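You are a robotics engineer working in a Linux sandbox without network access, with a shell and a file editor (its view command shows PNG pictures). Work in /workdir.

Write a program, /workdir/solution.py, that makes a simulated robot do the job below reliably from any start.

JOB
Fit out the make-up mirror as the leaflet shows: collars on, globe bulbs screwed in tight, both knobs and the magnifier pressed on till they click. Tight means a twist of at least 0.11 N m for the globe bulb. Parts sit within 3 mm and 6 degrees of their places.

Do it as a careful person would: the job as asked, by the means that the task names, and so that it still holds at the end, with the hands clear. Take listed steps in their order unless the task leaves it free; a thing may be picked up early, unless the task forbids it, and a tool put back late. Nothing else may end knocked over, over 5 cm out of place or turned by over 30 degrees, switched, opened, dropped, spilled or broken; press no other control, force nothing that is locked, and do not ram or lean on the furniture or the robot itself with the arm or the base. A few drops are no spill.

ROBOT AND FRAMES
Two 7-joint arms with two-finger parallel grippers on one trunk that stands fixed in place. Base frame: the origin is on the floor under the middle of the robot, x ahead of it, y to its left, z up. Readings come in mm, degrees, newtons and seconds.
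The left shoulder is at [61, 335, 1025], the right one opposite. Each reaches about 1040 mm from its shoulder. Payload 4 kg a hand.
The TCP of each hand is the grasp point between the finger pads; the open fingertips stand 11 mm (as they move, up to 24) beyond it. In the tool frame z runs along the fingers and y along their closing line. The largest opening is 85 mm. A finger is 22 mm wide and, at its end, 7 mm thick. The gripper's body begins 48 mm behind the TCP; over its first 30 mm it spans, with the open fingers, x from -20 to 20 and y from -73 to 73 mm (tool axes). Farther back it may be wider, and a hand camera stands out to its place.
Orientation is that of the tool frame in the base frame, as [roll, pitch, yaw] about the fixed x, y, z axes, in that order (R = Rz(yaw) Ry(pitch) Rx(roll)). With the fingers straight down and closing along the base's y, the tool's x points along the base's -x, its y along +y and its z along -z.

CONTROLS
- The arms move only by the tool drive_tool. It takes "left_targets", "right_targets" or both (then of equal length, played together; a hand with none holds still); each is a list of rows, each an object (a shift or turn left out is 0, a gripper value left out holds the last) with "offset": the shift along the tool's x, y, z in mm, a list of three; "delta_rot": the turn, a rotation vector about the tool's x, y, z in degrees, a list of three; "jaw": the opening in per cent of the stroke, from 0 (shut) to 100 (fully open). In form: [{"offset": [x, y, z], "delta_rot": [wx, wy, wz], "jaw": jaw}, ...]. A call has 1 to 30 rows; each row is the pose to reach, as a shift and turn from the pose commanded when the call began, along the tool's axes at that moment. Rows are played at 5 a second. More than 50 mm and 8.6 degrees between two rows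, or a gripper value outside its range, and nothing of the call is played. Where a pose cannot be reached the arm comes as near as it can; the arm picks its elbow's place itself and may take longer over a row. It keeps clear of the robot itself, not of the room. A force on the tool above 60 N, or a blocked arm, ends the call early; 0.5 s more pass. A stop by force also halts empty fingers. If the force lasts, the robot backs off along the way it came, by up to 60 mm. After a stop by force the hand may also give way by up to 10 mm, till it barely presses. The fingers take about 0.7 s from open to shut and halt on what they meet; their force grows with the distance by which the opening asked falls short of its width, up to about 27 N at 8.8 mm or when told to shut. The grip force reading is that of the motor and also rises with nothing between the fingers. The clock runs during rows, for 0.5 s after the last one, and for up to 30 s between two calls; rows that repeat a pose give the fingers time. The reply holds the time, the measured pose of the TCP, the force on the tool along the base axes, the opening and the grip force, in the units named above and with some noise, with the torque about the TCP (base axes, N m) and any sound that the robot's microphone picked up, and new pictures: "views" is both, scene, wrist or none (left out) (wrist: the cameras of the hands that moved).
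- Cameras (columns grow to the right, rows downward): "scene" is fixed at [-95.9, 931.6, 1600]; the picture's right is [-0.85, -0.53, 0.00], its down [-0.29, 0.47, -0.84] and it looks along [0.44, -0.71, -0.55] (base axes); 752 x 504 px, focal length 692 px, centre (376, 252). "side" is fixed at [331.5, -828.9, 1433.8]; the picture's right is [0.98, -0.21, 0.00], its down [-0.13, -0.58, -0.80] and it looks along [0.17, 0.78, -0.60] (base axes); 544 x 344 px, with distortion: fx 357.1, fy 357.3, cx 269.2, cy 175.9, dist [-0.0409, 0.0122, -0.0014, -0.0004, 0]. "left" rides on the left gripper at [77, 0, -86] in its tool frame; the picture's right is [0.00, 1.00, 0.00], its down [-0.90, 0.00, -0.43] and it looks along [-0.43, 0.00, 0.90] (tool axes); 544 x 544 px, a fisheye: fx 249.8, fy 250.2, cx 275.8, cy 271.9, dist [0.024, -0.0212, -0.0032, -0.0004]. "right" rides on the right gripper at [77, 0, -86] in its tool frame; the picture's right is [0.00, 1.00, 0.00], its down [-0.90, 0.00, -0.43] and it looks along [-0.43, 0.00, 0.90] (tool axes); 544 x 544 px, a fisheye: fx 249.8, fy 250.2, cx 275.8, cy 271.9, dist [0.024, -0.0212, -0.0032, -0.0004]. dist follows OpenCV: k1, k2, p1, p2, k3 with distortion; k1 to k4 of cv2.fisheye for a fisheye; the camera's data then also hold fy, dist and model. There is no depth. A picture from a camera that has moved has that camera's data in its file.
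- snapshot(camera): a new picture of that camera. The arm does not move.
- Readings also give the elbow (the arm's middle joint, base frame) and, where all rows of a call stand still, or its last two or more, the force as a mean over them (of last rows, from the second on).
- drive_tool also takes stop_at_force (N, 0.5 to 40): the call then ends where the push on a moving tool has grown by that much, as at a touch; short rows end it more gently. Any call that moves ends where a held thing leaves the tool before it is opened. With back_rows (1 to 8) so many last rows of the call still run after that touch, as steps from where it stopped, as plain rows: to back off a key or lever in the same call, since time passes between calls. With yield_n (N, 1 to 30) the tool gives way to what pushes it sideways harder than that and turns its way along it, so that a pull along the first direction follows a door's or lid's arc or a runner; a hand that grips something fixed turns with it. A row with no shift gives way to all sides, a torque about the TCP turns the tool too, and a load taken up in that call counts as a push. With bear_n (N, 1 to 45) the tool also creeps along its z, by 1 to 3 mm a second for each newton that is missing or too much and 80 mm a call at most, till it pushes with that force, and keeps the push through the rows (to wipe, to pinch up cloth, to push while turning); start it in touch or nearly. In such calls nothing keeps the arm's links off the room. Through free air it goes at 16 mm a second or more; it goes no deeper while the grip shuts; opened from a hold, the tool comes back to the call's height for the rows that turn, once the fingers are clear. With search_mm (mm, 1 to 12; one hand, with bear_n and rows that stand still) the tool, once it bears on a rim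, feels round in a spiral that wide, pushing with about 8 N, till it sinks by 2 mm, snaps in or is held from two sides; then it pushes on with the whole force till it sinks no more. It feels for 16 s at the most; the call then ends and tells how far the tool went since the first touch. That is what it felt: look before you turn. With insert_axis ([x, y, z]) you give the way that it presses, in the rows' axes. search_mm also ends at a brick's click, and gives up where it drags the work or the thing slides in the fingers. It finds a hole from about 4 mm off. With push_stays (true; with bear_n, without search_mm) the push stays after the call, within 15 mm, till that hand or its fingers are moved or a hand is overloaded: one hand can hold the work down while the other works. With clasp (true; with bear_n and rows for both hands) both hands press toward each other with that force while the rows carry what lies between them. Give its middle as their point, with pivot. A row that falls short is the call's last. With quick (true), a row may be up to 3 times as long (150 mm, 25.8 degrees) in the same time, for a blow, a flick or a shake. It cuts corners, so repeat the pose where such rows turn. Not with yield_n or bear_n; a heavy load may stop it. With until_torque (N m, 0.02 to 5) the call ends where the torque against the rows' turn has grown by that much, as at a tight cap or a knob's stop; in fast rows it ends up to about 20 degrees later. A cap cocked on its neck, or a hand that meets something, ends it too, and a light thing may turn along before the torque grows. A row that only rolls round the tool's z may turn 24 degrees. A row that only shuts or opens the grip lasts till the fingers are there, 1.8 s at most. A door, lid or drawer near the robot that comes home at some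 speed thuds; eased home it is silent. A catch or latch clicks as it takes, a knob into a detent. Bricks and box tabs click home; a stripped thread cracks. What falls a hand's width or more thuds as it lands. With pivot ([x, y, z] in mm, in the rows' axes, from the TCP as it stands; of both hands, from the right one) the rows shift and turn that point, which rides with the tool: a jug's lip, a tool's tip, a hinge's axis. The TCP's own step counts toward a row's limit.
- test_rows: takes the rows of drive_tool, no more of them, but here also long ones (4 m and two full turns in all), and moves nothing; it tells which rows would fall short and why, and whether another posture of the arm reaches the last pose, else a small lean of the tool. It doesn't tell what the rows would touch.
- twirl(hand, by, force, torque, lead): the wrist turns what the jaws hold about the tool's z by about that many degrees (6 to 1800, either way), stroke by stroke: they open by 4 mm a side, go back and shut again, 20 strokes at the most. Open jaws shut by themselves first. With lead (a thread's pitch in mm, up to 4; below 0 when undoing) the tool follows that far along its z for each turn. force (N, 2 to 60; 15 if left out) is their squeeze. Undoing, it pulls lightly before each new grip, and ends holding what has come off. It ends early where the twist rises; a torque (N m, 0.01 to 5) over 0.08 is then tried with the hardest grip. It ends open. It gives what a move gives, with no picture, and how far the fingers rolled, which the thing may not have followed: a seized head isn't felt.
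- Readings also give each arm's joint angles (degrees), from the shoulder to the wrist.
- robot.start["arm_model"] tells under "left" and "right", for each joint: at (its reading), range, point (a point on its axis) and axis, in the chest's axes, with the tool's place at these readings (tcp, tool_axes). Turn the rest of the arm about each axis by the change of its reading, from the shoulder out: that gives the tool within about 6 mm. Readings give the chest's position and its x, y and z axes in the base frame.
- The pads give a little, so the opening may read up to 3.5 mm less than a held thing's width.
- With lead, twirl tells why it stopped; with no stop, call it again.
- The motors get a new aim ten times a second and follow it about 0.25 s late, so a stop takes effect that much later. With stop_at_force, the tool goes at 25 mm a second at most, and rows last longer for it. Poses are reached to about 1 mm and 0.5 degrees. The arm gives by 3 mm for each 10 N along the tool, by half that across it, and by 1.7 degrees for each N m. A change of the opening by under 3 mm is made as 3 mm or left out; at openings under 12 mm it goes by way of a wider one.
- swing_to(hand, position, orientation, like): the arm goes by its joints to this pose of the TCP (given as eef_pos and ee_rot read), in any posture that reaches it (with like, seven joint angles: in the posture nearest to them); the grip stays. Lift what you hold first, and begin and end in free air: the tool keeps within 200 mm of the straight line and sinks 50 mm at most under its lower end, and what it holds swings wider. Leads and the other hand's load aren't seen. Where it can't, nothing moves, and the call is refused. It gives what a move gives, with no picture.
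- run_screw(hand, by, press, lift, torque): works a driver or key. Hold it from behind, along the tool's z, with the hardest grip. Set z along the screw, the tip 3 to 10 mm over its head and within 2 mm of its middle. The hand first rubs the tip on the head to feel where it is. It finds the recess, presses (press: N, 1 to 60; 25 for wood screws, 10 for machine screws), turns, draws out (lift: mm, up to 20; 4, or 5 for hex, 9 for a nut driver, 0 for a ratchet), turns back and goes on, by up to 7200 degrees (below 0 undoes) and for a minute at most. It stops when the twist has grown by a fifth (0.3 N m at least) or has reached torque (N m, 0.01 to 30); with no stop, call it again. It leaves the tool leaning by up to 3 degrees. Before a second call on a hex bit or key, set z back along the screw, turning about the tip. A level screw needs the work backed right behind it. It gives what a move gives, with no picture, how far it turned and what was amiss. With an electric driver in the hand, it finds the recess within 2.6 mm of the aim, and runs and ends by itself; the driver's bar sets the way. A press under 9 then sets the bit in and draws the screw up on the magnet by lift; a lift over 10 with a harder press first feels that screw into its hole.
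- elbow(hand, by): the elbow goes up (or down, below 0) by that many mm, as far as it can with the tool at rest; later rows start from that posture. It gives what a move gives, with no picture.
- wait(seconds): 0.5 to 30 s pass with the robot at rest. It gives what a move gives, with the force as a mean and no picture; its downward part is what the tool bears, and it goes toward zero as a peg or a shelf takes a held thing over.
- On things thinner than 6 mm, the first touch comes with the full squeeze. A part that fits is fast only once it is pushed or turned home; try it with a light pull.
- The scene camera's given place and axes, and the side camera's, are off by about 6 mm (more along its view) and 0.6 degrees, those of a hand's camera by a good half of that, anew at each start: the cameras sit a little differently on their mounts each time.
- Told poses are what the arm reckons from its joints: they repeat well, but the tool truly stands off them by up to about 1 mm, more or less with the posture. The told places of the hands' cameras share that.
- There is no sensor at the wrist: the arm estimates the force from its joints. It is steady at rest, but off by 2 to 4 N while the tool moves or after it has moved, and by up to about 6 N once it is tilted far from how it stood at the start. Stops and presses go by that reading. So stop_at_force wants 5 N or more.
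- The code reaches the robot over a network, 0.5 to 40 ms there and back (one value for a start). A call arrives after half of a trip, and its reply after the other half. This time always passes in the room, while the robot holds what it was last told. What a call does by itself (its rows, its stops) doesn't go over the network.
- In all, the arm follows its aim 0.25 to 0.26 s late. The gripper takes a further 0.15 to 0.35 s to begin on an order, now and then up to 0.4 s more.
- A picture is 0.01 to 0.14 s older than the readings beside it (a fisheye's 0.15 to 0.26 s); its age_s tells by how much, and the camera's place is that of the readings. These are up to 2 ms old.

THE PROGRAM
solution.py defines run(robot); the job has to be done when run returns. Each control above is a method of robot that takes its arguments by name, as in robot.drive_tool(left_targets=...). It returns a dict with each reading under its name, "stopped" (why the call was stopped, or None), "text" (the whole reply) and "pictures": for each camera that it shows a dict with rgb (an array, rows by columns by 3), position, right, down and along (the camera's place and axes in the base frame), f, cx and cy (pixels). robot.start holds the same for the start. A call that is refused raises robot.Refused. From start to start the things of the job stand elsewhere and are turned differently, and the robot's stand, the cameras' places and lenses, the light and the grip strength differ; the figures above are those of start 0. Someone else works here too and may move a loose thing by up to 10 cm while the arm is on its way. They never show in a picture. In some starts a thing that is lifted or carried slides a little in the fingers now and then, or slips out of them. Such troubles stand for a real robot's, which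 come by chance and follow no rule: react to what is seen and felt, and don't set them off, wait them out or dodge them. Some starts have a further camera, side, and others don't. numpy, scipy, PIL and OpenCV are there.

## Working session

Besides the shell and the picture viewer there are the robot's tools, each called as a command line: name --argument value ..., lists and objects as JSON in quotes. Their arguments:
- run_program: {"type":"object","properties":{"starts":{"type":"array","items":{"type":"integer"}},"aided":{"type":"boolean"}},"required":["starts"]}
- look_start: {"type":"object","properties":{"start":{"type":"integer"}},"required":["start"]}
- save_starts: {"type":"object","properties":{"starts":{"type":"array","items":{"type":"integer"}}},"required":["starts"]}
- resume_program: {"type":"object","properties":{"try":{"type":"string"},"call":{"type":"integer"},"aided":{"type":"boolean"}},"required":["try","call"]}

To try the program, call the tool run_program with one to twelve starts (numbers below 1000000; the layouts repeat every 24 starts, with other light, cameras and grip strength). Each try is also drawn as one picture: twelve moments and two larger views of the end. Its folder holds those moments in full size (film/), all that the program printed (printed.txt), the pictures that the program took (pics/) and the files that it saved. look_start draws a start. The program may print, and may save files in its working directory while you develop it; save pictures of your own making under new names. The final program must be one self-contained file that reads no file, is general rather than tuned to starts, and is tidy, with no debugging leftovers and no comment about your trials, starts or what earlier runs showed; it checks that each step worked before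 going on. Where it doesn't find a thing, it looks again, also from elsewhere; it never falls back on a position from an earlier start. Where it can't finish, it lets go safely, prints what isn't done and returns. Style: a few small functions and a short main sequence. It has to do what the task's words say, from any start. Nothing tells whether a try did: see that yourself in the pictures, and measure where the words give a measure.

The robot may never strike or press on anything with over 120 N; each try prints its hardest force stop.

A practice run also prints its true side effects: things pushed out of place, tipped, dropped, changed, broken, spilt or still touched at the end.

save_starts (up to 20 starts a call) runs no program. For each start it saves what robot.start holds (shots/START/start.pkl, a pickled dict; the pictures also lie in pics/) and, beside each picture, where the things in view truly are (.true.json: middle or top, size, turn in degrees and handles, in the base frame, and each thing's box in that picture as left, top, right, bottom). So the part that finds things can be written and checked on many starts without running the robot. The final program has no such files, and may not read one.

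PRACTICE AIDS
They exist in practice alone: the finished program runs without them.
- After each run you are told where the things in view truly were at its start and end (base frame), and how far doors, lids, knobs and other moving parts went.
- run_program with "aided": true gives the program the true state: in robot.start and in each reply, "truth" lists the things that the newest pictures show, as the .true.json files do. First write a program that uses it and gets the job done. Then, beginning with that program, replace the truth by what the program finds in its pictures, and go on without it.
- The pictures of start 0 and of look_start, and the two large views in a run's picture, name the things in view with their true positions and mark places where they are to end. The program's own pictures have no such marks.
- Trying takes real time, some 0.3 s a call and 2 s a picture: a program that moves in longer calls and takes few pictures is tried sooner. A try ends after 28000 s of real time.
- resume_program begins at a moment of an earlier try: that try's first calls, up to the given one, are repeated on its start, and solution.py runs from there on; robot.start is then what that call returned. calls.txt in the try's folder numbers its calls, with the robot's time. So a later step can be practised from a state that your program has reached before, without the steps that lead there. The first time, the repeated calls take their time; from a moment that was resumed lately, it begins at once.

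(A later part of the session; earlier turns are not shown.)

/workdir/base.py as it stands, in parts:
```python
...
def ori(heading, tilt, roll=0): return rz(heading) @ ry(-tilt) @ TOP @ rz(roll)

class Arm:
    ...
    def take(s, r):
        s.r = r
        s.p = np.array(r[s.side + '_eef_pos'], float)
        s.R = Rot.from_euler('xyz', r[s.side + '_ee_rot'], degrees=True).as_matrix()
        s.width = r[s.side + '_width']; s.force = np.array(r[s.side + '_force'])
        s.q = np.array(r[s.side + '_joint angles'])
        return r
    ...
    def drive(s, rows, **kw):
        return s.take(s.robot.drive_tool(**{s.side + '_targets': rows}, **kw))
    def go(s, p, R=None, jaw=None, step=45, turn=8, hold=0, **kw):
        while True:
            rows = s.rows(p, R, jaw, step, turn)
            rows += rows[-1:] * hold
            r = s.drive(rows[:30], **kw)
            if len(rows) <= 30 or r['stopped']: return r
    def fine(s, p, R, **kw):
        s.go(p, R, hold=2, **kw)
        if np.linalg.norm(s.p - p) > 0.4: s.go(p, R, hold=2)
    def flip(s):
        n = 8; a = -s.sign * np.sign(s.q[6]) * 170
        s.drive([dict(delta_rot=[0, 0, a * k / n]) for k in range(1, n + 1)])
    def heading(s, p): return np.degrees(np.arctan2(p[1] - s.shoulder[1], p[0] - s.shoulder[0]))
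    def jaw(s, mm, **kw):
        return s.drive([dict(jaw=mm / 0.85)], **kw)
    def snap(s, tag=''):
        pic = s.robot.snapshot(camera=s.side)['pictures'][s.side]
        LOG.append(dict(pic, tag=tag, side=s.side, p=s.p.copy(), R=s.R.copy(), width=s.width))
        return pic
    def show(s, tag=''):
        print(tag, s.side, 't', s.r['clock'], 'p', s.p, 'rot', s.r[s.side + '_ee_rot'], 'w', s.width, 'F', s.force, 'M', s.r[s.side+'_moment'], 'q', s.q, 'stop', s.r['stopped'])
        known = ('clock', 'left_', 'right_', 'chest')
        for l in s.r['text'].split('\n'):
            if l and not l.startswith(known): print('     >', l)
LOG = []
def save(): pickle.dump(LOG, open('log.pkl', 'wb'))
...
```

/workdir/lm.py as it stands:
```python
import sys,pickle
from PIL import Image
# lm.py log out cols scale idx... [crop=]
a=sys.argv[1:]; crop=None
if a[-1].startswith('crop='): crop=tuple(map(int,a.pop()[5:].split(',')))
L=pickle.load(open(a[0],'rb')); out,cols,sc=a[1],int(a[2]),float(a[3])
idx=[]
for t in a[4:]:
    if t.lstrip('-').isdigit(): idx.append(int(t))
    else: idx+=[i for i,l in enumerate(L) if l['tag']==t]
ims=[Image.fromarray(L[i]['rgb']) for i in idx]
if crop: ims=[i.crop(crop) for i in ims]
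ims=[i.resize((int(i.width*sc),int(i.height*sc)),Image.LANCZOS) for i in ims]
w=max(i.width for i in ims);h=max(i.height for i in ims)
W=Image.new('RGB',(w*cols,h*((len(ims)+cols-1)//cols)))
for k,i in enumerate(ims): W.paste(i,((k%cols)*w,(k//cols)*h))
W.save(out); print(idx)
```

View /workdir/v/a.png

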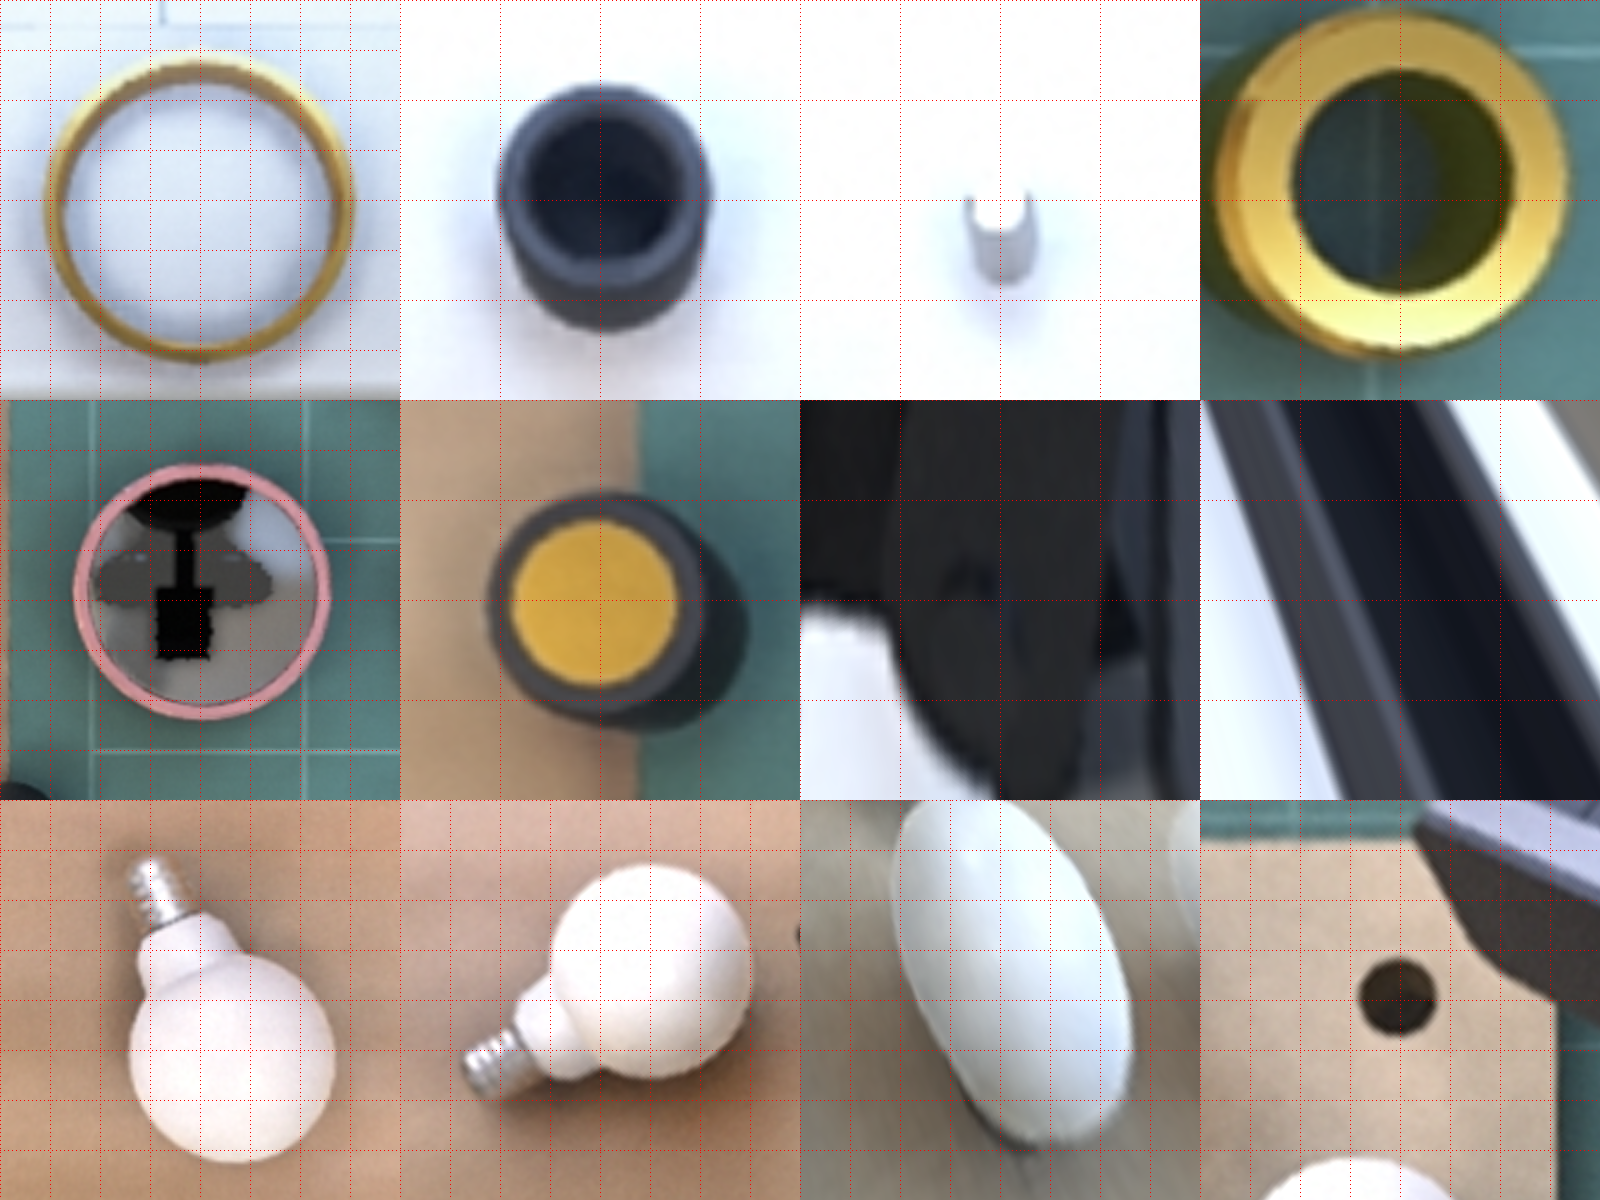

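View /workdir/v/b.png

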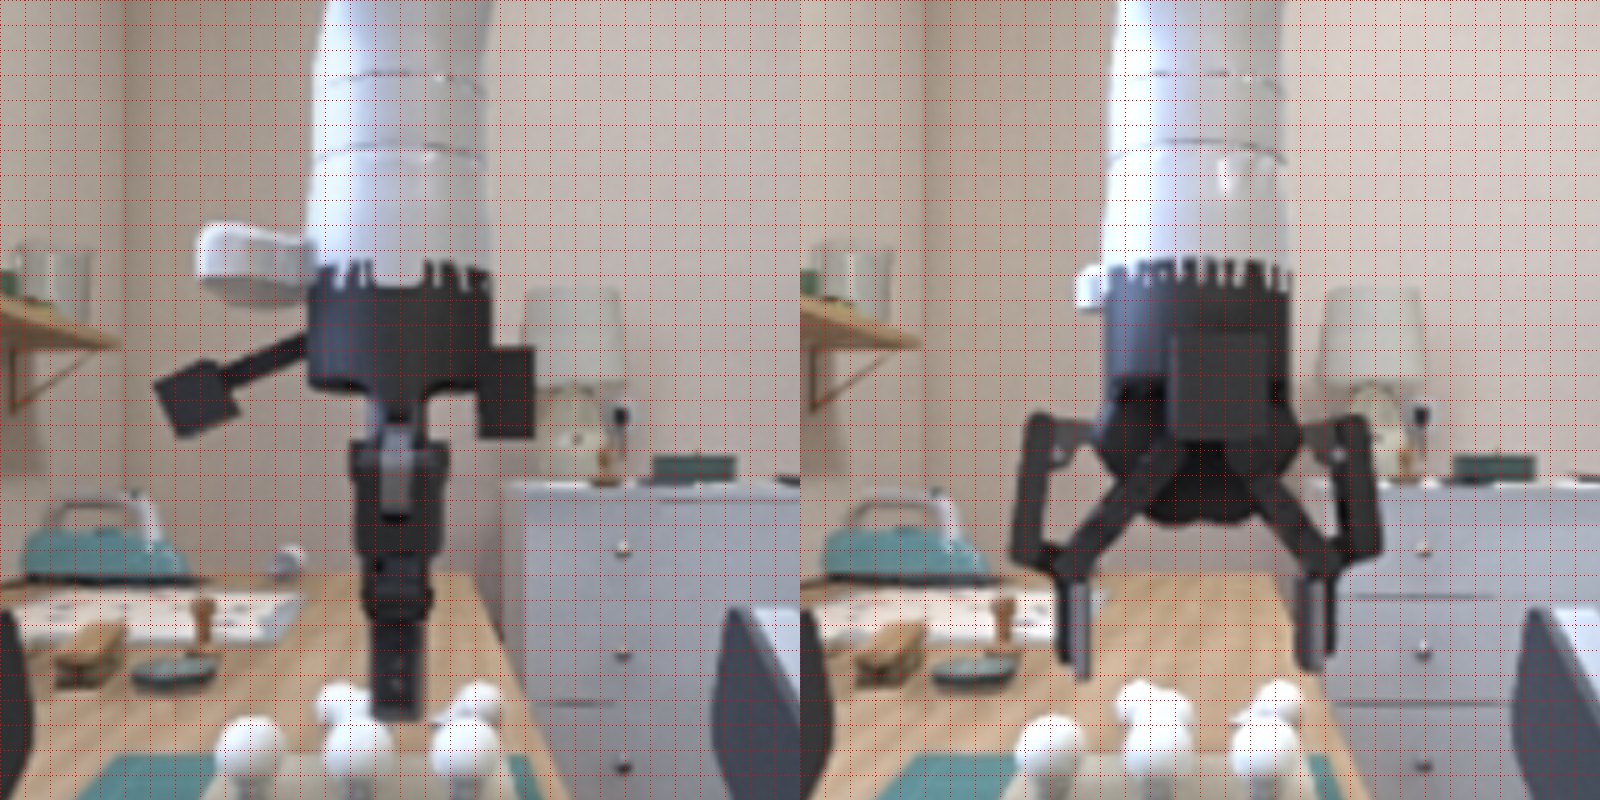

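```bash
cd /workdir; sed -i "s/known = ('clock', 'left_', 'right_', 'chest')/known = ('clock', 'left_', 'right_', 'chest', 'left joints', 'right joints')/; s/^LOG = \[\]/LOG = []; np.set_printoptions(precision=1, suppress=True)/" base.py
cat >> base.py <<'E'
def tip(w): return 11 + 0.94 * (np.sqrt(57.15**2 - (w / 2 - 4.8)**2) - 43)
Z = np.array([0, 0, 1.])
def hold_pose(foot, R, tilt, w, c):
    corner = R @ np.array([-11, 0, tip(w)])
    fwd = np.cross(Z, R[:, 1])
    return np.array(foot, float) + c * Z - corner - fwd * 11 * np.cos(np.radians(tilt)) * max(0, 1 - tilt / 45)
E
cat > ex3.py <<'E'
def put(L, src, dst, w, c, tilt, rim, press, err=(0, 0)):
    R = ori(L.heading(src), tilt); p = hold_pose(src, R, tilt, w, c)
    L.go(p + 60 * Z, R, jaw=w + 16); L.fine(p + 15 * Z, R); L.fine(p, R); L.show('at')
    L.jaw(0); L.show('grip'); L.go(p + 80 * Z, R); L.snap('held')
    R = ori(L.heading(dst), tilt); p = hold_pose(dst, R, tilt, w, c) + [*err, 0]
    L.go(p + 60 * Z, R); L.fine(p + (rim + 3) * Z, R); L.show('over'); L.snap('over'); print('goal', p)
    ax = (L.R.T @ -Z).tolist()
    L.drive([{}] * 10, bear_n=press, search_mm=4, insert_axis=ax); L.show('in'); print('rest', L.p - p); L.snap('in')
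    L.jaw(w + 14); L.show('open'); L.go(L.p + 60 * Z); L.snap('done')

def run(robot):
    L, R = Arm(robot, 'left'), Arm(robot, 'right')
    m = np.array([625, 20, 831.])
    R.go([400, -350, 1100]); R.flip()
    L.go([400, 350, 1100]); L.flip()
    put(L, [582, 370, 805], m + [-96, 0, 0], 52, 8, 25, 6, 25)
    put(L, [655, 370, 805], m + [-96, 62, 0], 23, 3, 25, 10, 25)
    put(L, [526, 414, 805], m + [-96, -62, 0], 23, 3, 45, 10, 25, (1.5, 0))
    put(L, [515, 235, 805], m + [95, -118, 0], 36, 2, 45, 18, 8)
    put(L, [515, 300, 805], m + [20, -118, 0], 36, 2, 35, 18, 8, (0, 1.5))
    put(L, [580, 235, 805], m + [-55, -118, 0], 36, 2, 25, 18, 8, (-1.5, 0))
    save()
E
cat base.py ex3.py > solution.py
```

```text
(no output)
```

run_program --starts '[0]' --aided true

```text
start 0: the program ran to its end; ended at 160 s after 103 calls; force stops 0; side effects: none; picture: runs/006_start0/film.png
truly, at the start (base frame, mm): make-up mirror middle [625.0, 20.0, 827.0], turned -90.0 degrees; brass collar middle [515.0, 235.0, 811.0], turned -90.0 degrees; brass collar middle [515.0, 300.0, 811.0], turned -90.0 degrees; brass collar middle [580.0, 235.0, 811.0], turned -90.0 degrees; brass collar middle [580.0, 300.0, 811.0], turned -90.0 degrees; brass collar middle [638.0, 250.0, 811.0], turned -137.0 degrees; brass collar middle [651.0, 314.0, 811.0], turned 26.0 degrees; globe bulb middle [523.0, -219.0, 841.0], turned -90.0 degrees; globe bulb middle [585.0, -219.0, 841.0], turned -90.0 degrees; globe bulb middle [647.0, -219.0, 841.0], turned -90.0 degrees; globe bulb middle [606.0, -435.0, 817.0], turned 28.0 degrees; globe bulb middle [585.0, -281.0, 841.0], turned -90.0 degrees; globe bulb middle [510.0, -442.0, 817.0], turned 137.0 degrees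; dimmer knob middle [526.0, 414.0, 814.0], turned -123.0 degrees; dimmer knob middle [655.0, 370.0, 814.0], turned -90.0 degrees; spot magnifier middle [582.0, 370.0, 815.0], turned -90.0 degrees
truly, at the end (base frame, mm): make-up mirror middle [625.0, 20.0, 827.0], turned -90.0 degrees; brass collar middle [720.0, -99.0, 839.0], turned -110.0 degrees; brass collar middle [646.0, -98.0, 839.0], turned -122.0 degrees; brass collar middle [571.0, -99.0, 839.0], turned -118.0 degrees; brass collar middle [580.0, 300.0, 811.0], turned -90.0 degrees; brass collar middle [638.0, 250.0, 811.0], turned -137.0 degrees; brass collar middle [651.0, 314.0, 811.0], turned 26.0 degrees; globe bulb middle [523.0, -219.0, 841.0], turned -90.0 degrees; globe bulb middle [585.0, -219.0, 841.0], turned -90.0 degrees; globe bulb middle [647.0, -219.0, 841.0], turned -90.0 degrees; globe bulb middle [606.0, -435.0, 817.0], turned 28.0 degrees; globe bulb middle [585.0, -281.0, 841.0], turned -90.0 degrees; globe bulb middle [510.0, -442.0, 817.0], turned 137.0 degrees; dimmer knob middle [525.0, -42.0, 842.0], turned -172.0 degrees; dimmer knob middle [579.0, 369.0, 814.0], turned -104.0 degrees; spot magnifier middle [527.0, 20.0, 843.0], turned -127.0 degrees
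None
at left t 118.0 p [509.1 300.  831.4] rot [179.9, -35.0, -4.5] w 53.3 F [-2.6 -1.7  1.5] M [0.49, -0.2, 0.28] q [-27.7  37.3 -42.  137.4 -42.7 -32.2  49.6] stop None
grip left t 119.8 p [509.  300.4 831.5] rot [179.9, -35.0, -4.6] w 36.0 F [-2.5 -1.8  1.3] M [0.4, -0.21, 0.18] q [-27.8  37.3 -41.9 137.4 -42.6 -32.2  49.6] stop None
over left t 127.2 p [640.3 -92.3 879.4] rot [-179.8, -35.2, -36.7] w 36.0 F [-2.4  0.9 -1.9] M [-0.34, -0.44, 0.02] q [  14.    51.4  -40.8   83.2 -112.7  -30.5  130.7] stop None
goal [640.1 -92.9 858. ]
in left t 131.1 p [640.8 -94.  859.4] rot [-179.7, -35.6, -36.8] w 35.6 F [-2.1 -0.7  0.3] M [-0.17, -0.37, 0.17] q [  15.3   52.5  -38.    84.3 -109.1  -27.6  126.5] stop stopped in row 10 (left hand): it sank and bears again, or is held from two sides; the commanded pose is now the measured one
     > the left tool went since the first touch: [0.0, -1.3, -16.0]
     > stopped in row 10 (left hand): it sank and bears again, or is held from two sides; the commanded pose is now the measured one
rest [ 0.7 -1.1  1.4]
open left t 132.4 p [640.8 -93.9 859.3] rot [-179.7, -35.6, -36.8] w 49.9 F [-1.4 -0.3 -0.5] M [-0.06, -0.41, 0.19] q [  15.3   52.5  -38.    84.3 -109.1  -27.6  126.5] stop None
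at left t 140.3 p [576.6 235.7 831.7] rot [180.0, -25.0, -11.0] w 52.7 F [-1.2  1.1  0.2] M [-0.26, -0.28, -0.14] q [ -11.4   37.   -30.4  114.5 -109.4  -18.3  115.6] stop None
grip left t 142.0 p [576.7 235.6 831.7] rot [179.9, -25.0, -11.0] w 35.3 F [-1.1  1.4  0.3] M [-0.27, -0.33, -0.02] q [ -11.4   37.   -30.4  114.5 -109.4  -18.2  115.6] stop None
over left t 148.7 p [565.1 -94.9 878.7] rot [-180.0, -24.9, -40.3] w 35.3 F [-0.7  0.4  0. ] M [-0.12, -0.18, 0.1] q [  13.9   51.   -49.1   83.8 -121.2  -43.6  138.8] stop None
goal [565.4 -95.3 858.4]
in left t 157.3 p [567.5 -96.5 859.2] rot [-179.6, -25.1, -41.0] w 34.7 F [-2.2  0.5  1.7] M [0.01, -0.37, 0.37] q [  14.5   52.6  -48.    84.6 -118.5  -41.7  137.1] stop stopped in row 10 (left hand): it sank and bears again, or is held from two sides; the commanded pose is now the measured one
     > the left tool went since the first touch: [0.3, -0.7, -0.8]
     > stopped in row 10 (left hand): it sank and bears again, or is held from two sides; the commanded pose is now the measured one
rest [ 2.1 -1.2  0.8]
open left t 158.6 p [568.8 -96.8 859.4] rot [-179.6, -25.1, -41.0] w 49.9 F [-2.9  0.8  0.8] M [-0.11, -0.44, 0.38] q [  14.4   52.8  -48.1   84.3 -118.5  -41.8  137.3] stop None
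```

```bash
cd /workdir; tail -n +1 runs/006_start0/printed.txt | head -42 | cut -c1-260 | sed 's/stopped in row [0-9]* (left hand)//'; python3 lm.py runs/006_start0/log.pkl v/a.png 6 1 0 1 2 3 4 5 6 7 8 9 10 11 12 13 14 15 21 22 crop=140,160,420,440
```

```text
at left t 18.1 p [578.8 369.4 835.6] rot [-179.9, -25.1, 3.8] w 68.5 F [-0.9  1.5  0.2] M [-0.18, -0.12, 0.0] q [ -1.8  31.8   3.9 116.1 -17.6   7.4  17.7] stop None
grip left t 19.9 p [578.7 369.9 836.1] rot [180.0, -24.7, 3.9] w 52.1 F [-0.8  0.7  0. ] M [0.0, -0.33, -0.02] q [ -1.9  31.7   3.9 115.8 -17.5   8.1  17.8] stop None
over left t 25.5 p [526.6  21.6 870.7] rot [180.0, -24.7, -34.1] w 52.1 F [-1.4  1.   0. ] M [-0.24, -0.21, 0.11] q [ 35.5  31.2   3.5 106.6  -7.4  17.7   7.7] stop None
goal [526.4  21.7 862.2]
in left t 29.2 p [524.3  21.6 864.4] rot [180.0, -25.3, -33.1] w 51.5 F [0.7 1.4 0.5] M [-0.26, -0.24, -0.01] q [ 36.3  31.6   4.  107.9  -7.6  15.4   6.6] stop : it sank and bears again, or is held from two sides; the commanded po
     > the left tool went since the first touch: [-1.5, 0.3, -5.0]
     > heard: snap
     > : it sank and bears again, or is held from two sides; the commanded pose is now the measured one
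rest [-2.1 -0.1  2.2]
open left t 30.4 p [524.3  21.6 864.3] rot [180.0, -25.3, -33.1] w 66.7 F [-0.1  1.4  0.9] M [-0.26, -0.22, 0.0] q [ 36.3  31.6   4.  107.9  -7.6  15.3   6.6] stop None
at left t 39.5 p [650.1 370.4 834.1] rot [179.8, -24.8, 3.4] w 38.8 F [-0.4  0.1 -0.8] M [-0.02, -0.11, 0.06] q [ -0.5  38.    5.7 102.1 -15.3  15.6  14.8] stop None
grip left t 40.8 p [650.  370.5 834.1] rot [179.8, -24.8, 3.4] w 0.0 F [-0.4  0.1 -0.9] M [-0.03, -0.1, 0.05] q [ -0.5  38.    5.7 102.1 -15.3  15.6  14.8] stop None
over left t 45.2 p [524.9  84.  873.4] rot [179.9, -25.2, -28.3] w 0.0 F [-1.7 -0.1 -0.6] M [-0.09, -0.39, 0.11] q [ 29.5  27.7   2.9 113.2  -7.8  14.1   8.2] stop None
goal [525.   84.2 860.3]
in left t 62.5 p [520.8  87.5 866.6] rot [179.7, -25.4, -28.3] w 0.0 F [-3.2 -1.9  8.4] M [-0.02, -0.2, 0.11] q [ 28.2  28.    1.6 114.7  -7.8  12.    8.7] stop None
     > the left tool went since the first touch: [-4.2, 3.7, -2.0]
rest [-4.2  3.3  6.3]
open left t 64.2 p [521.1  87.4 866.5] rot [179.7, -25.3, -28.3] w 36.9 F [-0.4  0.9  0.4] M [-0.21, -0.18, 0.07] q [ 28.3  28.    1.7 114.6  -7.8  12.1   8.6] stop None
at left t 71.8 p [517.4 412.6 833.7] rot [180.0, -44.9, 9.6] w 40.0 F [-2.   1.9  0. ] M [-0.31, -0.29, -0.3] q [ -9.6  35.5   2.1 144.2   2.9 -44.7  -1.7] stop None
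grip left t 73.2 p [517.5 412.6 832.8] rot [180.0, -44.9, 9.6] w 23.6 F [-2.   2.   0.2] M [-0.36, -0.31, -0.36] q [ -9.6  35.7   2.1 144.2   2.9 -44.9  -1.7] stop None
over left t 79.0 p [524.  -36.  872.6] rot [179.9, -45.1, -38.7] w 23.6 F [-2.2  0.8  1. ] M [-0.03, -0.24, 0.04] q [ 31.7  34.4  -8.2 120.1  -8.8 -19.7  11.8] stop None
goal [523.4 -36.3 858.7]
in left t 84.9 p [517.9 -36.  860.1] rot [179.3, -46.9, -38.5] w 23.6 F [-2.5  0.2  1.5] M [-0.04, -0.24, 0.16] q [ 30.8  36.7  -9.6 122.7  -7.3 -26.2  10.7] stop : it sank and bears again, or is held from two sides; the commanded 
     > the left tool went since the first touch: [-6.1, 0.4, -9.4]
     > heard: snap
     > : it sank and bears again, or is held from two sides; the commanded pose is now the measured one
rest [-5.5  0.3  1.4]
open left t 86.0 p [517.9 -36.  860. ] rot [179.3, -46.9, -38.5] w 36.9 F [-3.1  0.6  1.4] M [-0.09, -0.24, 0.09] q [ 30.8  36.7  -9.6 122.7  -7.3 -26.2  10.7] stop None
at left t 92.6 p [506.6 236.9 830.9] rot [-179.9, -44.9, -12.5] w 52.1 F [-2.6  1.3  1.1] M [-0.18, -0.12, -0.03] q [-15.3  43.1 -36.4 144.8 -22.1 -51.6  31.2] stop None
grip left t 94.4 p [506.7 236.7 831.7] rot [-179.9, -44.9, -12.5] w 35.3 F [-1.7  1.2  0.2] M [-0.28, 0.06, -0.16] q [-15.3  42.9 -36.4 144.8 -22.1 -51.4  31.2] stop None
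over left t 102.1 p [712.3 -93.4 877.9] rot [179.7, -44.8, -33.4] w 35.3 F [-2.5  0.8  0.3] M [-0.21, -0.33, 0.2] q [ 14.9  54.5 -33.8  79.9 -95.6 -20.4 114. ] stop None
goal [713.  -93.4 856.9]
in left t 109.7 p [713.2 -94.1 858.7] rot [-179.8, -45.3, -33.8] w 34.7 F [-3.5  1.8  0.9] M [-0.28, -0.35, 0.27] q [ 16.8  55.4 -29.7  80.8 -88.6 -17.5 105.6] stop : it sank and bears again, or is held from two sides; the commande
     > the left tool went since the first touch: [0.3, -0.6, -0.2]
     > : it sank and bears again, or is held from two sides; the commanded pose is now the measured one
rest [ 0.2 -0.7  1.8]
open left t 111.0 p [713.1 -94.1 858.6] rot [-179.8, -45.3, -33.8] w 49.9 F [-2.9  1.2  0.3] M [-0.31, -0.36, 0.25] q [ 16.8  55.4 -29.7  80.8 -88.6 -17.5 105.5] stop None
at left t 118.0 p [509.1 300.  831.4] rot [179.9, -35.0, -4.5] w 53.3 F [-2.6 -1.7  1.5] M [0.49, -0.2, 0.28] q [-27.7  37.3 -42.  137.4 -42.7 -32.2  49.6] stop None
grip left t 119.8 p [509.  300.4 831.5] rot [179.9, -35.0, -4.6] w 36.0 F [-2.5 -1.8  1.3] M [0.4, -0.21, 0.18] q [-27.8  37.3 -41.9 137.4 -42.6 -32.2  49.6] stop None
over left t 127.2 p [640.3 -92.3 879.4] rot [-179.8, -35.2, -36.7] w 36.0 F [-2.4  0.9 -1.9] M [-0.34, -0.44, 0.02] q [  14.    51.4  -40.8   83.2 -112.7  -30.5  130.7] stop None
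goal [640.1 -92.9 858. ]
in left t 131.1 p [640.8 -94.  859.4] rot [-179.7, -35.6, -36.8] w 35.6 F [-2.1 -0.7  0.3] M [-0.17, -0.37, 0.17] q [  15.3   52.5  -38.    84.3 -109.1  -27.6  126.5] stop : it sank and bears again, or is held from two sides; the c
[0, 1, 2, 3, 4, 5, 6, 7, 8, 9, 10, 11, 12, 13, 14, 15, 21, 22]
```

View /workdir/v/a.png

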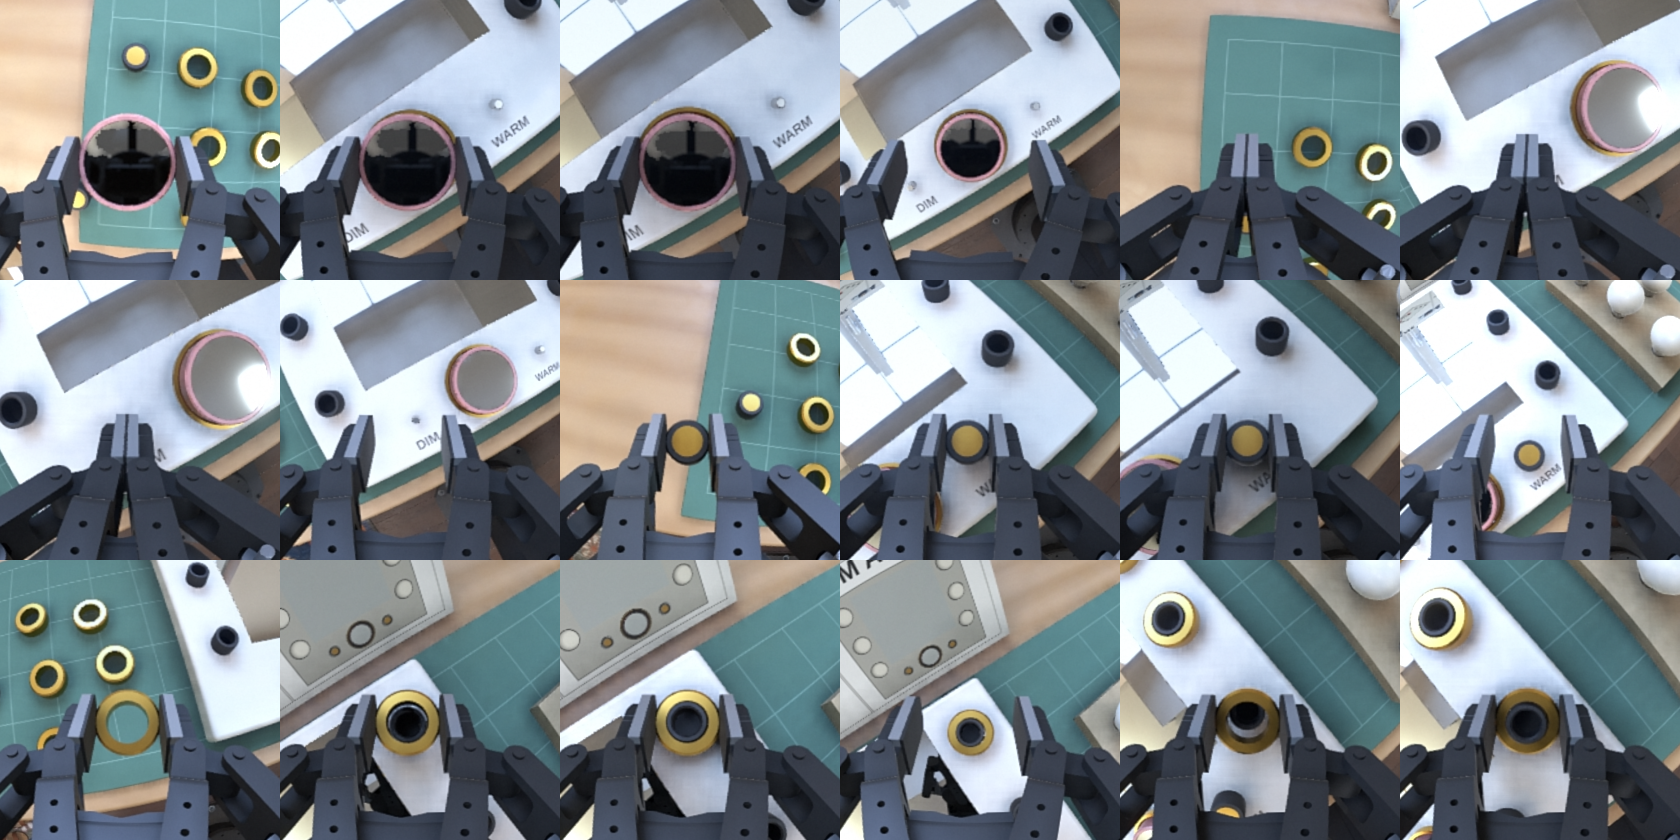

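```bash
cd /workdir; cat > ex4.py <<'E'
def globe_pose(c, R, a=9): return np.array(c, float) - R[:, 2] * (tip(40) - a)
def carry(A, src, dst, tilt):
    R = ori(A.heading(src), tilt); p = globe_pose(src, R)
    A.go(p + 70 * Z, R, jaw=54); A.fine(p + 25 * Z, R); A.fine(p, R); A.show('at')
    A.jaw(0); A.show('grip'); A.go(p + 80 * Z, R); A.snap('held')
    R = ori(A.heading(dst), tilt); p = globe_pose(np.array(dst) + 44 * Z, R)
    A.go(p + 40 * Z, R); A.fine(p + 3 * Z, R); A.show('over'); A.snap('over'); print('goal', p)
    ax = (A.R.T @ -Z).tolist()
    A.drive([{}] * 10, bear_n=6, search_mm=4, insert_axis=ax); A.show('in'); print('rest', A.p - p); A.snap('in')
    return p
def run(robot):
    L, R = Arm(robot, 'left'), Arm(robot, 'right')
    m = np.array([625, 20, 849.])
    L.go([450, 250, 1000], ori(0, 20))
    carry(R, [523, -219, 853], m + [95, -118, 0], 0)
    for k in range(6):
        R.take(robot.twirl(hand='right', by=180, lead=2.8, torque=0.15)); R.show('twirl'); R.snap('tw')
    R.go(R.p + 80 * Z)
    p = carry(R, [585, -219, 853], m + [20, -118, 0], 30)
    R.jaw(52); R.go(R.p + 60 * Z); R.snap('left'); R.go(R.p + [-60, -50, -20], ori(50, 10)); R.snap('left')
    save()
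E
cat base.py ex4.py > solution.py
```

```text
(no output)
```

resume_program --try "runs/006_start0" --call 103 --aided true

```text
start 0: the program ran to its end; ended at 339 s after 47 calls; force stops 0; side effects: none; picture: runs/007_start0/film.png
truly, at the start (base frame, mm): make-up mirror middle [625.0, 20.0, 827.0], turned -90.0 degrees; brass collar middle [515.0, 235.0, 811.0], turned -90.0 degrees; brass collar middle [515.0, 300.0, 811.0], turned -90.0 degrees; brass collar middle [580.0, 235.0, 811.0], turned -90.0 degrees; brass collar middle [580.0, 300.0, 811.0], turned -90.0 degrees; brass collar middle [638.0, 250.0, 811.0], turned -137.0 degrees; brass collar middle [651.0, 314.0, 811.0], turned 26.0 degrees; globe bulb middle [523.0, -219.0, 841.0], turned -90.0 degrees; globe bulb middle [585.0, -219.0, 841.0], turned -90.0 degrees; globe bulb middle [647.0, -219.0, 841.0], turned -90.0 degrees; globe bulb middle [606.0, -435.0, 817.0], turned 28.0 degrees; globe bulb middle [585.0, -281.0, 841.0], turned -90.0 degrees; globe bulb middle [510.0, -442.0, 817.0], turned 137.0 degrees; dimmer knob middle [526.0, 414.0, 814.0], turned -123.0 degrees; dimmer knob middle [655.0, 370.0, 814.0], turned -90.0 degrees; spot magnifier middle [582.0, 370.0, 815.0], turned -90.0 degrees
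truly, at the end (base frame, mm): make-up mirror middle [625.0, 20.0, 827.0], turned -90.0 degrees; brass collar middle [720.0, -99.0, 839.0], turned -110.0 degrees; brass collar middle [646.0, -98.0, 839.0], turned -122.0 degrees; brass collar middle [570.0, -99.0, 839.0], turned -118.0 degrees; brass collar middle [580.0, 300.0, 811.0], turned -90.0 degrees; brass collar middle [638.0, 250.0, 811.0], turned -137.0 degrees; brass collar middle [651.0, 314.0, 811.0], turned 26.0 degrees; globe bulb middle [720.0, -98.0, 867.0], turned 98.0 degrees; globe bulb middle [645.0, -98.0, 874.0], turned -82.0 degrees; globe bulb middle [647.0, -219.0, 841.0], turned -90.0 degrees; globe bulb middle [606.0, -435.0, 817.0], turned 28.0 degrees; globe bulb middle [585.0, -281.0, 841.0], turned -90.0 degrees; globe bulb middle [510.0, -442.0, 817.0], turned 137.0 degrees; dimmer knob middle [525.0, -42.0, 842.0], turned -172.0 degrees; dimmer knob middle [579.0, 369.0, 814.0], turned -104.0 degrees; spot magnifier middle [527.0, 20.0, 843.0], turned -127.0 degrees
 > the right tool went since the first touch: [0.1, 0.0, -0.1]
     > stopped in row 10 (right hand): it sank and bears again, or is held from two sides; the commanded pose is now the measured one
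rest [ 1.  -1.  -6.5]
twirl right t 201.9 p [720.1 -99.3 899. ] rot [179.3, -0.5, 19.7] w 56.7 F [ 0.8 -2.2 -1.9] M [0.42, 0.13, -0.05] q [19.4 65.3 -0.4 23.3  1.1 90.9  0.2] stop None
     > fingers rolled: 180.0
     > strokes: 3
twirl right t 221.8 p [720.2 -99.4 898.1] rot [179.3, -0.4, 19.7] w 57.4 F [ 1.6 -3.   0.3] M [0.41, 0.16, 0.11] q [19.3 65.4 -0.9 23.2  1.5 91.   0.1] stop None
     > fingers rolled: 180.0
     > strokes: 3
twirl right t 241.3 p [719.9 -99.  897.3] rot [179.0, -0.6, 19.4] w 57.4 F [ 1.6 -1.3 -0.5] M [0.19, 0.27, -0.06] q [19.4 65.  -1.  24.3  1.9 90.1 -0.4] stop None
     > fingers rolled: 180.0
     > strokes: 3
twirl right t 261.0 p [719.7 -99.6 896.1] rot [178.9, -1.3, 19.2] w 57.4 F [ 0.5 -2.1 -2.6] M [0.38, 0.07, -0.07] q [19.4 63.9 -1.  27.   2.  87.9 -0.7] stop None
     > fingers rolled: 180.0
     > strokes: 3
twirl right t 288.2 p [719.5 -99.2 895.1] rot [178.2, -1.3, 27.0] w 57.4 F [-0.1 -3.1 -0.1] M [0.52, -0.19, 0.02] q [19.5 63.4 -1.9 28.2  3.3 86.8  6.5] stop the twist at the wrist rose to the torque asked for
     > fingers rolled: 161.0
     > strokes: 4
     > stopped: the twist at the wrist rose to the torque asked for
twirl right t 300.6 p [719.6 -99.1 895.3] rot [178.3, -1.4, 24.4] w 57.4 F [ 0.3 -1.9 -0.3] M [0.32, -0.09, -0.11] q [19.5 63.4 -1.6 28.2  3.  86.8  4. ] stop the twist at the wrist rose to the torque asked for
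     > fingers rolled: 2.0
     > strokes: 2
     > stopped: the twist at the wrist rose to the torque asked for
at right t 311.0 p [ 578.8 -219.7  864.9] rot [-179.9, -29.8, 12.5] w 53.9 F [-2.  -2.  -0.6] M [0.2, -0.41, -0.13] q [ 10.5  28.6  -1.3 117.5   1.    4.1   0.1] stop None
grip right t 312.6 p [ 578.5 -219.6  864.8] rot [179.7, -29.9, 12.3] w 38.8 F [-1.8 -2.9  0.5] M [0.3, -0.29, 0.08] q [ 12.2  28.5   0.3 117.7   0.8   3.8  -0.5] stop None
over right t 316.9 p [ 639.5 -100.   907.6] rot [-180.0, -30.1, 22.0] w 38.8 F [-0.7 -1.8 -1.8] M [0.39, -0.33, 0.09] q [19.7 32.9 -2.5 97.3  3.  19.7 -2. ] stop None
goal [ 638.8 -100.5  904.6]
in right t 334.6 p [ 639.  -101.2  897.9] rot [-179.8, -30.3, 20.7] w 38.8 F [-7.8  2.1  6.4] M [0.65, -0.19, 0.55] q [20.8 33.7 -1.2 98.3  2.9 17.8 -3.4] stop None
     > the right tool went since the first touch: [0.1, 0.0, -0.1]
rest [ 0.2 -0.7 -6.7]
```

```bash
cd /workdir; grep -n twirl runs/007_start0/calls.txt; tail -12 runs/007_start0/calls.txt; cat >> base.py <<'E'
def globe_pose(c, R, a=9): return np.array(c, float) - R[:, 2] * (tip(40) - a)
def mz(A): return np.array(A.r[A.side + '_moment']) @ A.R[:, 2]
E
cat > ex5.py <<'E'
def run(robot):
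    L, R = Arm(robot, 'left'), Arm(robot, 'right')
    R.show()
    R.drive([dict(delta_rot=[0, 0, -20]), dict(delta_rot=[0, 0, -40])]); print('back', mz(R))
    for k in range(3):
        R.drive([dict(delta_rot=[0, 0, 2])]); print('free', R.q[6], round(mz(R), 3))
    R.jaw(0); R.show('grip'); print(mz(R))
    for k in range(25):
        R.drive([dict(delta_rot=[0, 0, 3])]); print('turn', R.q[6], round(mz(R), 3), R.p, R.width, R.r['stopped'], [l for l in R.r['text'].split('\n') if 'heard' in l])
    R.jaw(54); print(mz(R))
    for t in (0.2, 0.3, 0.5, 0.8):
        R.take(robot.twirl(hand='right', by=60, lead=2.8, torque=t)); R.show(f'twirl {t}')
    R.go(R.p + 60 * Z)
E
cat base.py ex5.py > solution.py
```

```text
119:119 201.9 s twirl
121:121 221.8 s twirl
123:123 241.3 s twirl
125:125 261.0 s twirl
127:127 288.2 s twirl
129:129 300.6 s twirl
139 313.5 s snapshot
140 314.6 s drive_tool
141 315.7 s drive_tool
142 316.9 s drive_tool
143 316.9 s snapshot
144 334.6 s drive_tool
145 334.6 s snapshot
146 336.1 s drive_tool
147 337.0 s drive_tool
148 337.0 s snapshot
149 338.7 s drive_tool
150 338.7 s snapshot
```

resume_program --try "runs/007_start0" --call 126 --aided true

```text
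start 0: the program ran to its end; ended at 333 s after 36 calls; force stops 0; side effects: none; picture: runs/008_start0/film.png
truly, at the start (base frame, mm): make-up mirror middle [625.0, 20.0, 827.0], turned -90.0 degrees; brass collar middle [515.0, 235.0, 811.0], turned -90.0 degrees; brass collar middle [515.0, 300.0, 811.0], turned -90.0 degrees; brass collar middle [580.0, 235.0, 811.0], turned -90.0 degrees; brass collar middle [580.0, 300.0, 811.0], turned -90.0 degrees; brass collar middle [638.0, 250.0, 811.0], turned -137.0 degrees; brass collar middle [651.0, 314.0, 811.0], turned 26.0 degrees; globe bulb middle [523.0, -219.0, 841.0], turned -90.0 degrees; globe bulb middle [585.0, -219.0, 841.0], turned -90.0 degrees; globe bulb middle [647.0, -219.0, 841.0], turned -90.0 degrees; globe bulb middle [606.0, -435.0, 817.0], turned 28.0 degrees; globe bulb middle [585.0, -281.0, 841.0], turned -90.0 degrees; globe bulb middle [510.0, -442.0, 817.0], turned 137.0 degrees; dimmer knob middle [526.0, 414.0, 814.0], turned -123.0 degrees; dimmer knob middle [655.0, 370.0, 814.0], turned -90.0 degrees; spot magnifier middle [582.0, 370.0, 815.0], turned -90.0 degrees
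truly, at the end (base frame, mm): make-up mirror middle [625.0, 20.0, 827.0], turned -90.0 degrees; brass collar middle [720.0, -99.0, 839.0], turned -110.0 degrees; brass collar middle [646.0, -98.0, 839.0], turned -122.0 degrees; brass collar middle [570.0, -99.0, 839.0], turned -118.0 degrees; brass collar middle [580.0, 300.0, 811.0], turned -90.0 degrees; brass collar middle [638.0, 250.0, 811.0], turned -137.0 degrees; brass collar middle [651.0, 314.0, 811.0], turned 26.0 degrees; globe bulb middle [720.0, -98.0, 867.0], turned 97.0 degrees; globe bulb middle [585.0, -219.0, 841.0], turned -90.0 degrees; globe bulb middle [647.0, -219.0, 841.0], turned -90.0 degrees; globe bulb middle [606.0, -435.0, 817.0], turned 28.0 degrees; globe bulb middle [585.0, -281.0, 841.0], turned -90.0 degrees; globe bulb middle [510.0, -442.0, 817.0], turned 137.0 degrees; dimmer knob middle [525.0, -42.0, 842.0], turned -172.0 degrees; dimmer knob middle [579.0, 369.0, 814.0], turned -104.0 degrees; spot magnifier middle [527.0, 20.0, 843.0], turned -127.0 degrees
896.1] 38.8 None []
turn 22.2 -0.037 [719.7 -99.2 896.1] 38.8 None []
turn 19.2 -0.058 [719.7 -99.2 896. ] 38.8 None []
turn 16.4 -0.051 [719.7 -99.2 896. ] 38.8 None []
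turn 13.3 0.046 [719.7 -99.2 896. ] 38.8 None []
turn 10.4 -0.002 [719.7 -99.2 896. ] 38.8 None []
turn 7.3 -0.018 [719.7 -99.2 895.9] 38.8 None []
turn 4.3 0.055 [719.7 -99.2 895.9] 38.8 None []
turn 1.8 0.123 [719.7 -99.1 895.9] 38.8 None []
turn -1.7 0.097 [719.9 -99.2 895.9] 38.8 None []
turn -4.3 0.027 [720.  -99.2 895.8] 38.8 None []
turn -7.3 0.027 [720.  -99.1 895.8] 38.8 None []
turn -10.1 -0.11 [720.1 -99.2 895.8] 38.8 None []
turn -12.9 -0.027 [720.1 -99.1 895.8] 38.8 None []
turn -16.0 -0.103 [720.  -99.2 895.7] 38.8 None []
turn -18.6 -0.043 [720.1 -99.1 895.7] 38.8 None []
turn -21.8 0.103 [720.  -99.2 895.7] 38.8 None []
turn -24.5 0.06 [720.1 -99.1 895.6] 38.8 None []
turn -27.7 -0.012 [720.  -99.1 895.6] 38.8 None []
turn -30.6 -0.016 [719.9 -99.1 895.6] 38.8 None []
turn -33.4 0.024 [720.  -99.1 895.5] 38.8 None []
turn -36.4 0.048 [720.  -99.1 895.5] 38.8 None []
turn -39.0 -0.096 [720.  -99.1 895.5] 38.8 None []
turn -42.2 -0.093 [720.  -99.1 895.5] 38.8 None []
turn -44.8 -0.057 [720.  -99.1 895.4] 38.8 None []
-0.05270369561499967
twirl 0.2 right t 291.6 p [720.8 -99.3 895.6] rot [-178.8, -0.9, -81.9] w 57.4 F [ 0.4 -2.3  0.7] M [0.3, 0.01, -0.03] q [  19.3   64.7   -1.5   25.3    2.4   89.  -101.8] stop None
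     > fingers rolled: 60.0
     > strokes: 1
twirl 0.3 right t 305.7 p [719.6 -97.8 896.8] rot [-178.7, -0.8, -86.7] w 57.4 F [ 1.7 -2.  -1.8] M [0.36, -0.09, -0.12] q [  19.8   64.4    0.3   25.7    0.8   88.9 -106.4] stop the twist at the wrist rose to the torque asked for
     > fingers rolled: 41.0
     > strokes: 2
     > stopped: the twist at the wrist rose to the torque asked for
twirl 0.5 right t 318.5 p [720.  -97.4 897.3] rot [-178.4, -0.6, -99.5] w 58.3 F [ 0.5 -2.9  0.8] M [0.49, -0.1, -0.18] q [  20.3   64.4    2.4   25.5   -0.9   89.  -118.8] stop the twist at the wrist rose to the torque asked for
     > fingers rolled: 7.0
     > strokes: 2
     > stopped: the twist at the wrist rose to the torque asked for
twirl 0.8 right t 332.2 p [721.5 -97.1 896.8] rot [-178.1, 0.5, -134.3] w 56.7 F [ 0.4 -1.6 -2. ] M [0.32, -0.09, -0.13] q [  21.3   64.5    7.2   25.3   -5.    89.  -152.6] stop the twist at the wrist rose to the torque asked for
     > fingers rolled: 27.0
     > strokes: 2
     > stopped: the twist at the wrist rose to the torque asked for
```

```bash
cd /workdir; cat > ex6.py <<'E'
def run(robot):
    L, R = Arm(robot, 'left'), Arm(robot, 'right')
    c = np.array([645, -98, 886.]); h = R.heading(c); tilt = 27
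    O = ori(h + 40, tilt); R.go(globe_pose(c, O) + 50 * Z, O, jaw=52)
    for k in range(15):
        O = ori(h + 40, tilt); R.fine(globe_pose(c, O), O); 
        R.jaw(0); R.show('grip'); R.snap('grip')
        g = np.array([0, 0, tip(40) - 9]); ax = R.R.T @ -Z; n = 14
        R.drive([dict(offset=(ax * 2.82 * 80 / 360 * i / n).tolist(), delta_rot=(ax * 80 * i / n).tolist()) for i in range(1, n + 1)], pivot=g.tolist(), until_torque=0.3)
        turned = Rot.from_matrix(R.R @ O.T).as_rotvec(degrees=True)
        R.show('turn'); print('   turned', turned, 'centre', R.p + R.R @ g - c); R.snap('turned')
        c[2] = max(879, c[2] + 2.82 * turned[2] / 360)
        R.jaw(50)
        ax = R.R.T @ -Z; n = 10
        R.drive([dict(delta_rot=(ax * turned[2] * i / n).tolist()) for i in range(1, n + 1)], pivot=g.tolist())
    R.go(R.p + 60 * Z); save()
E
cat base.py ex6.py > solution.py
```

```text
(no output)
```

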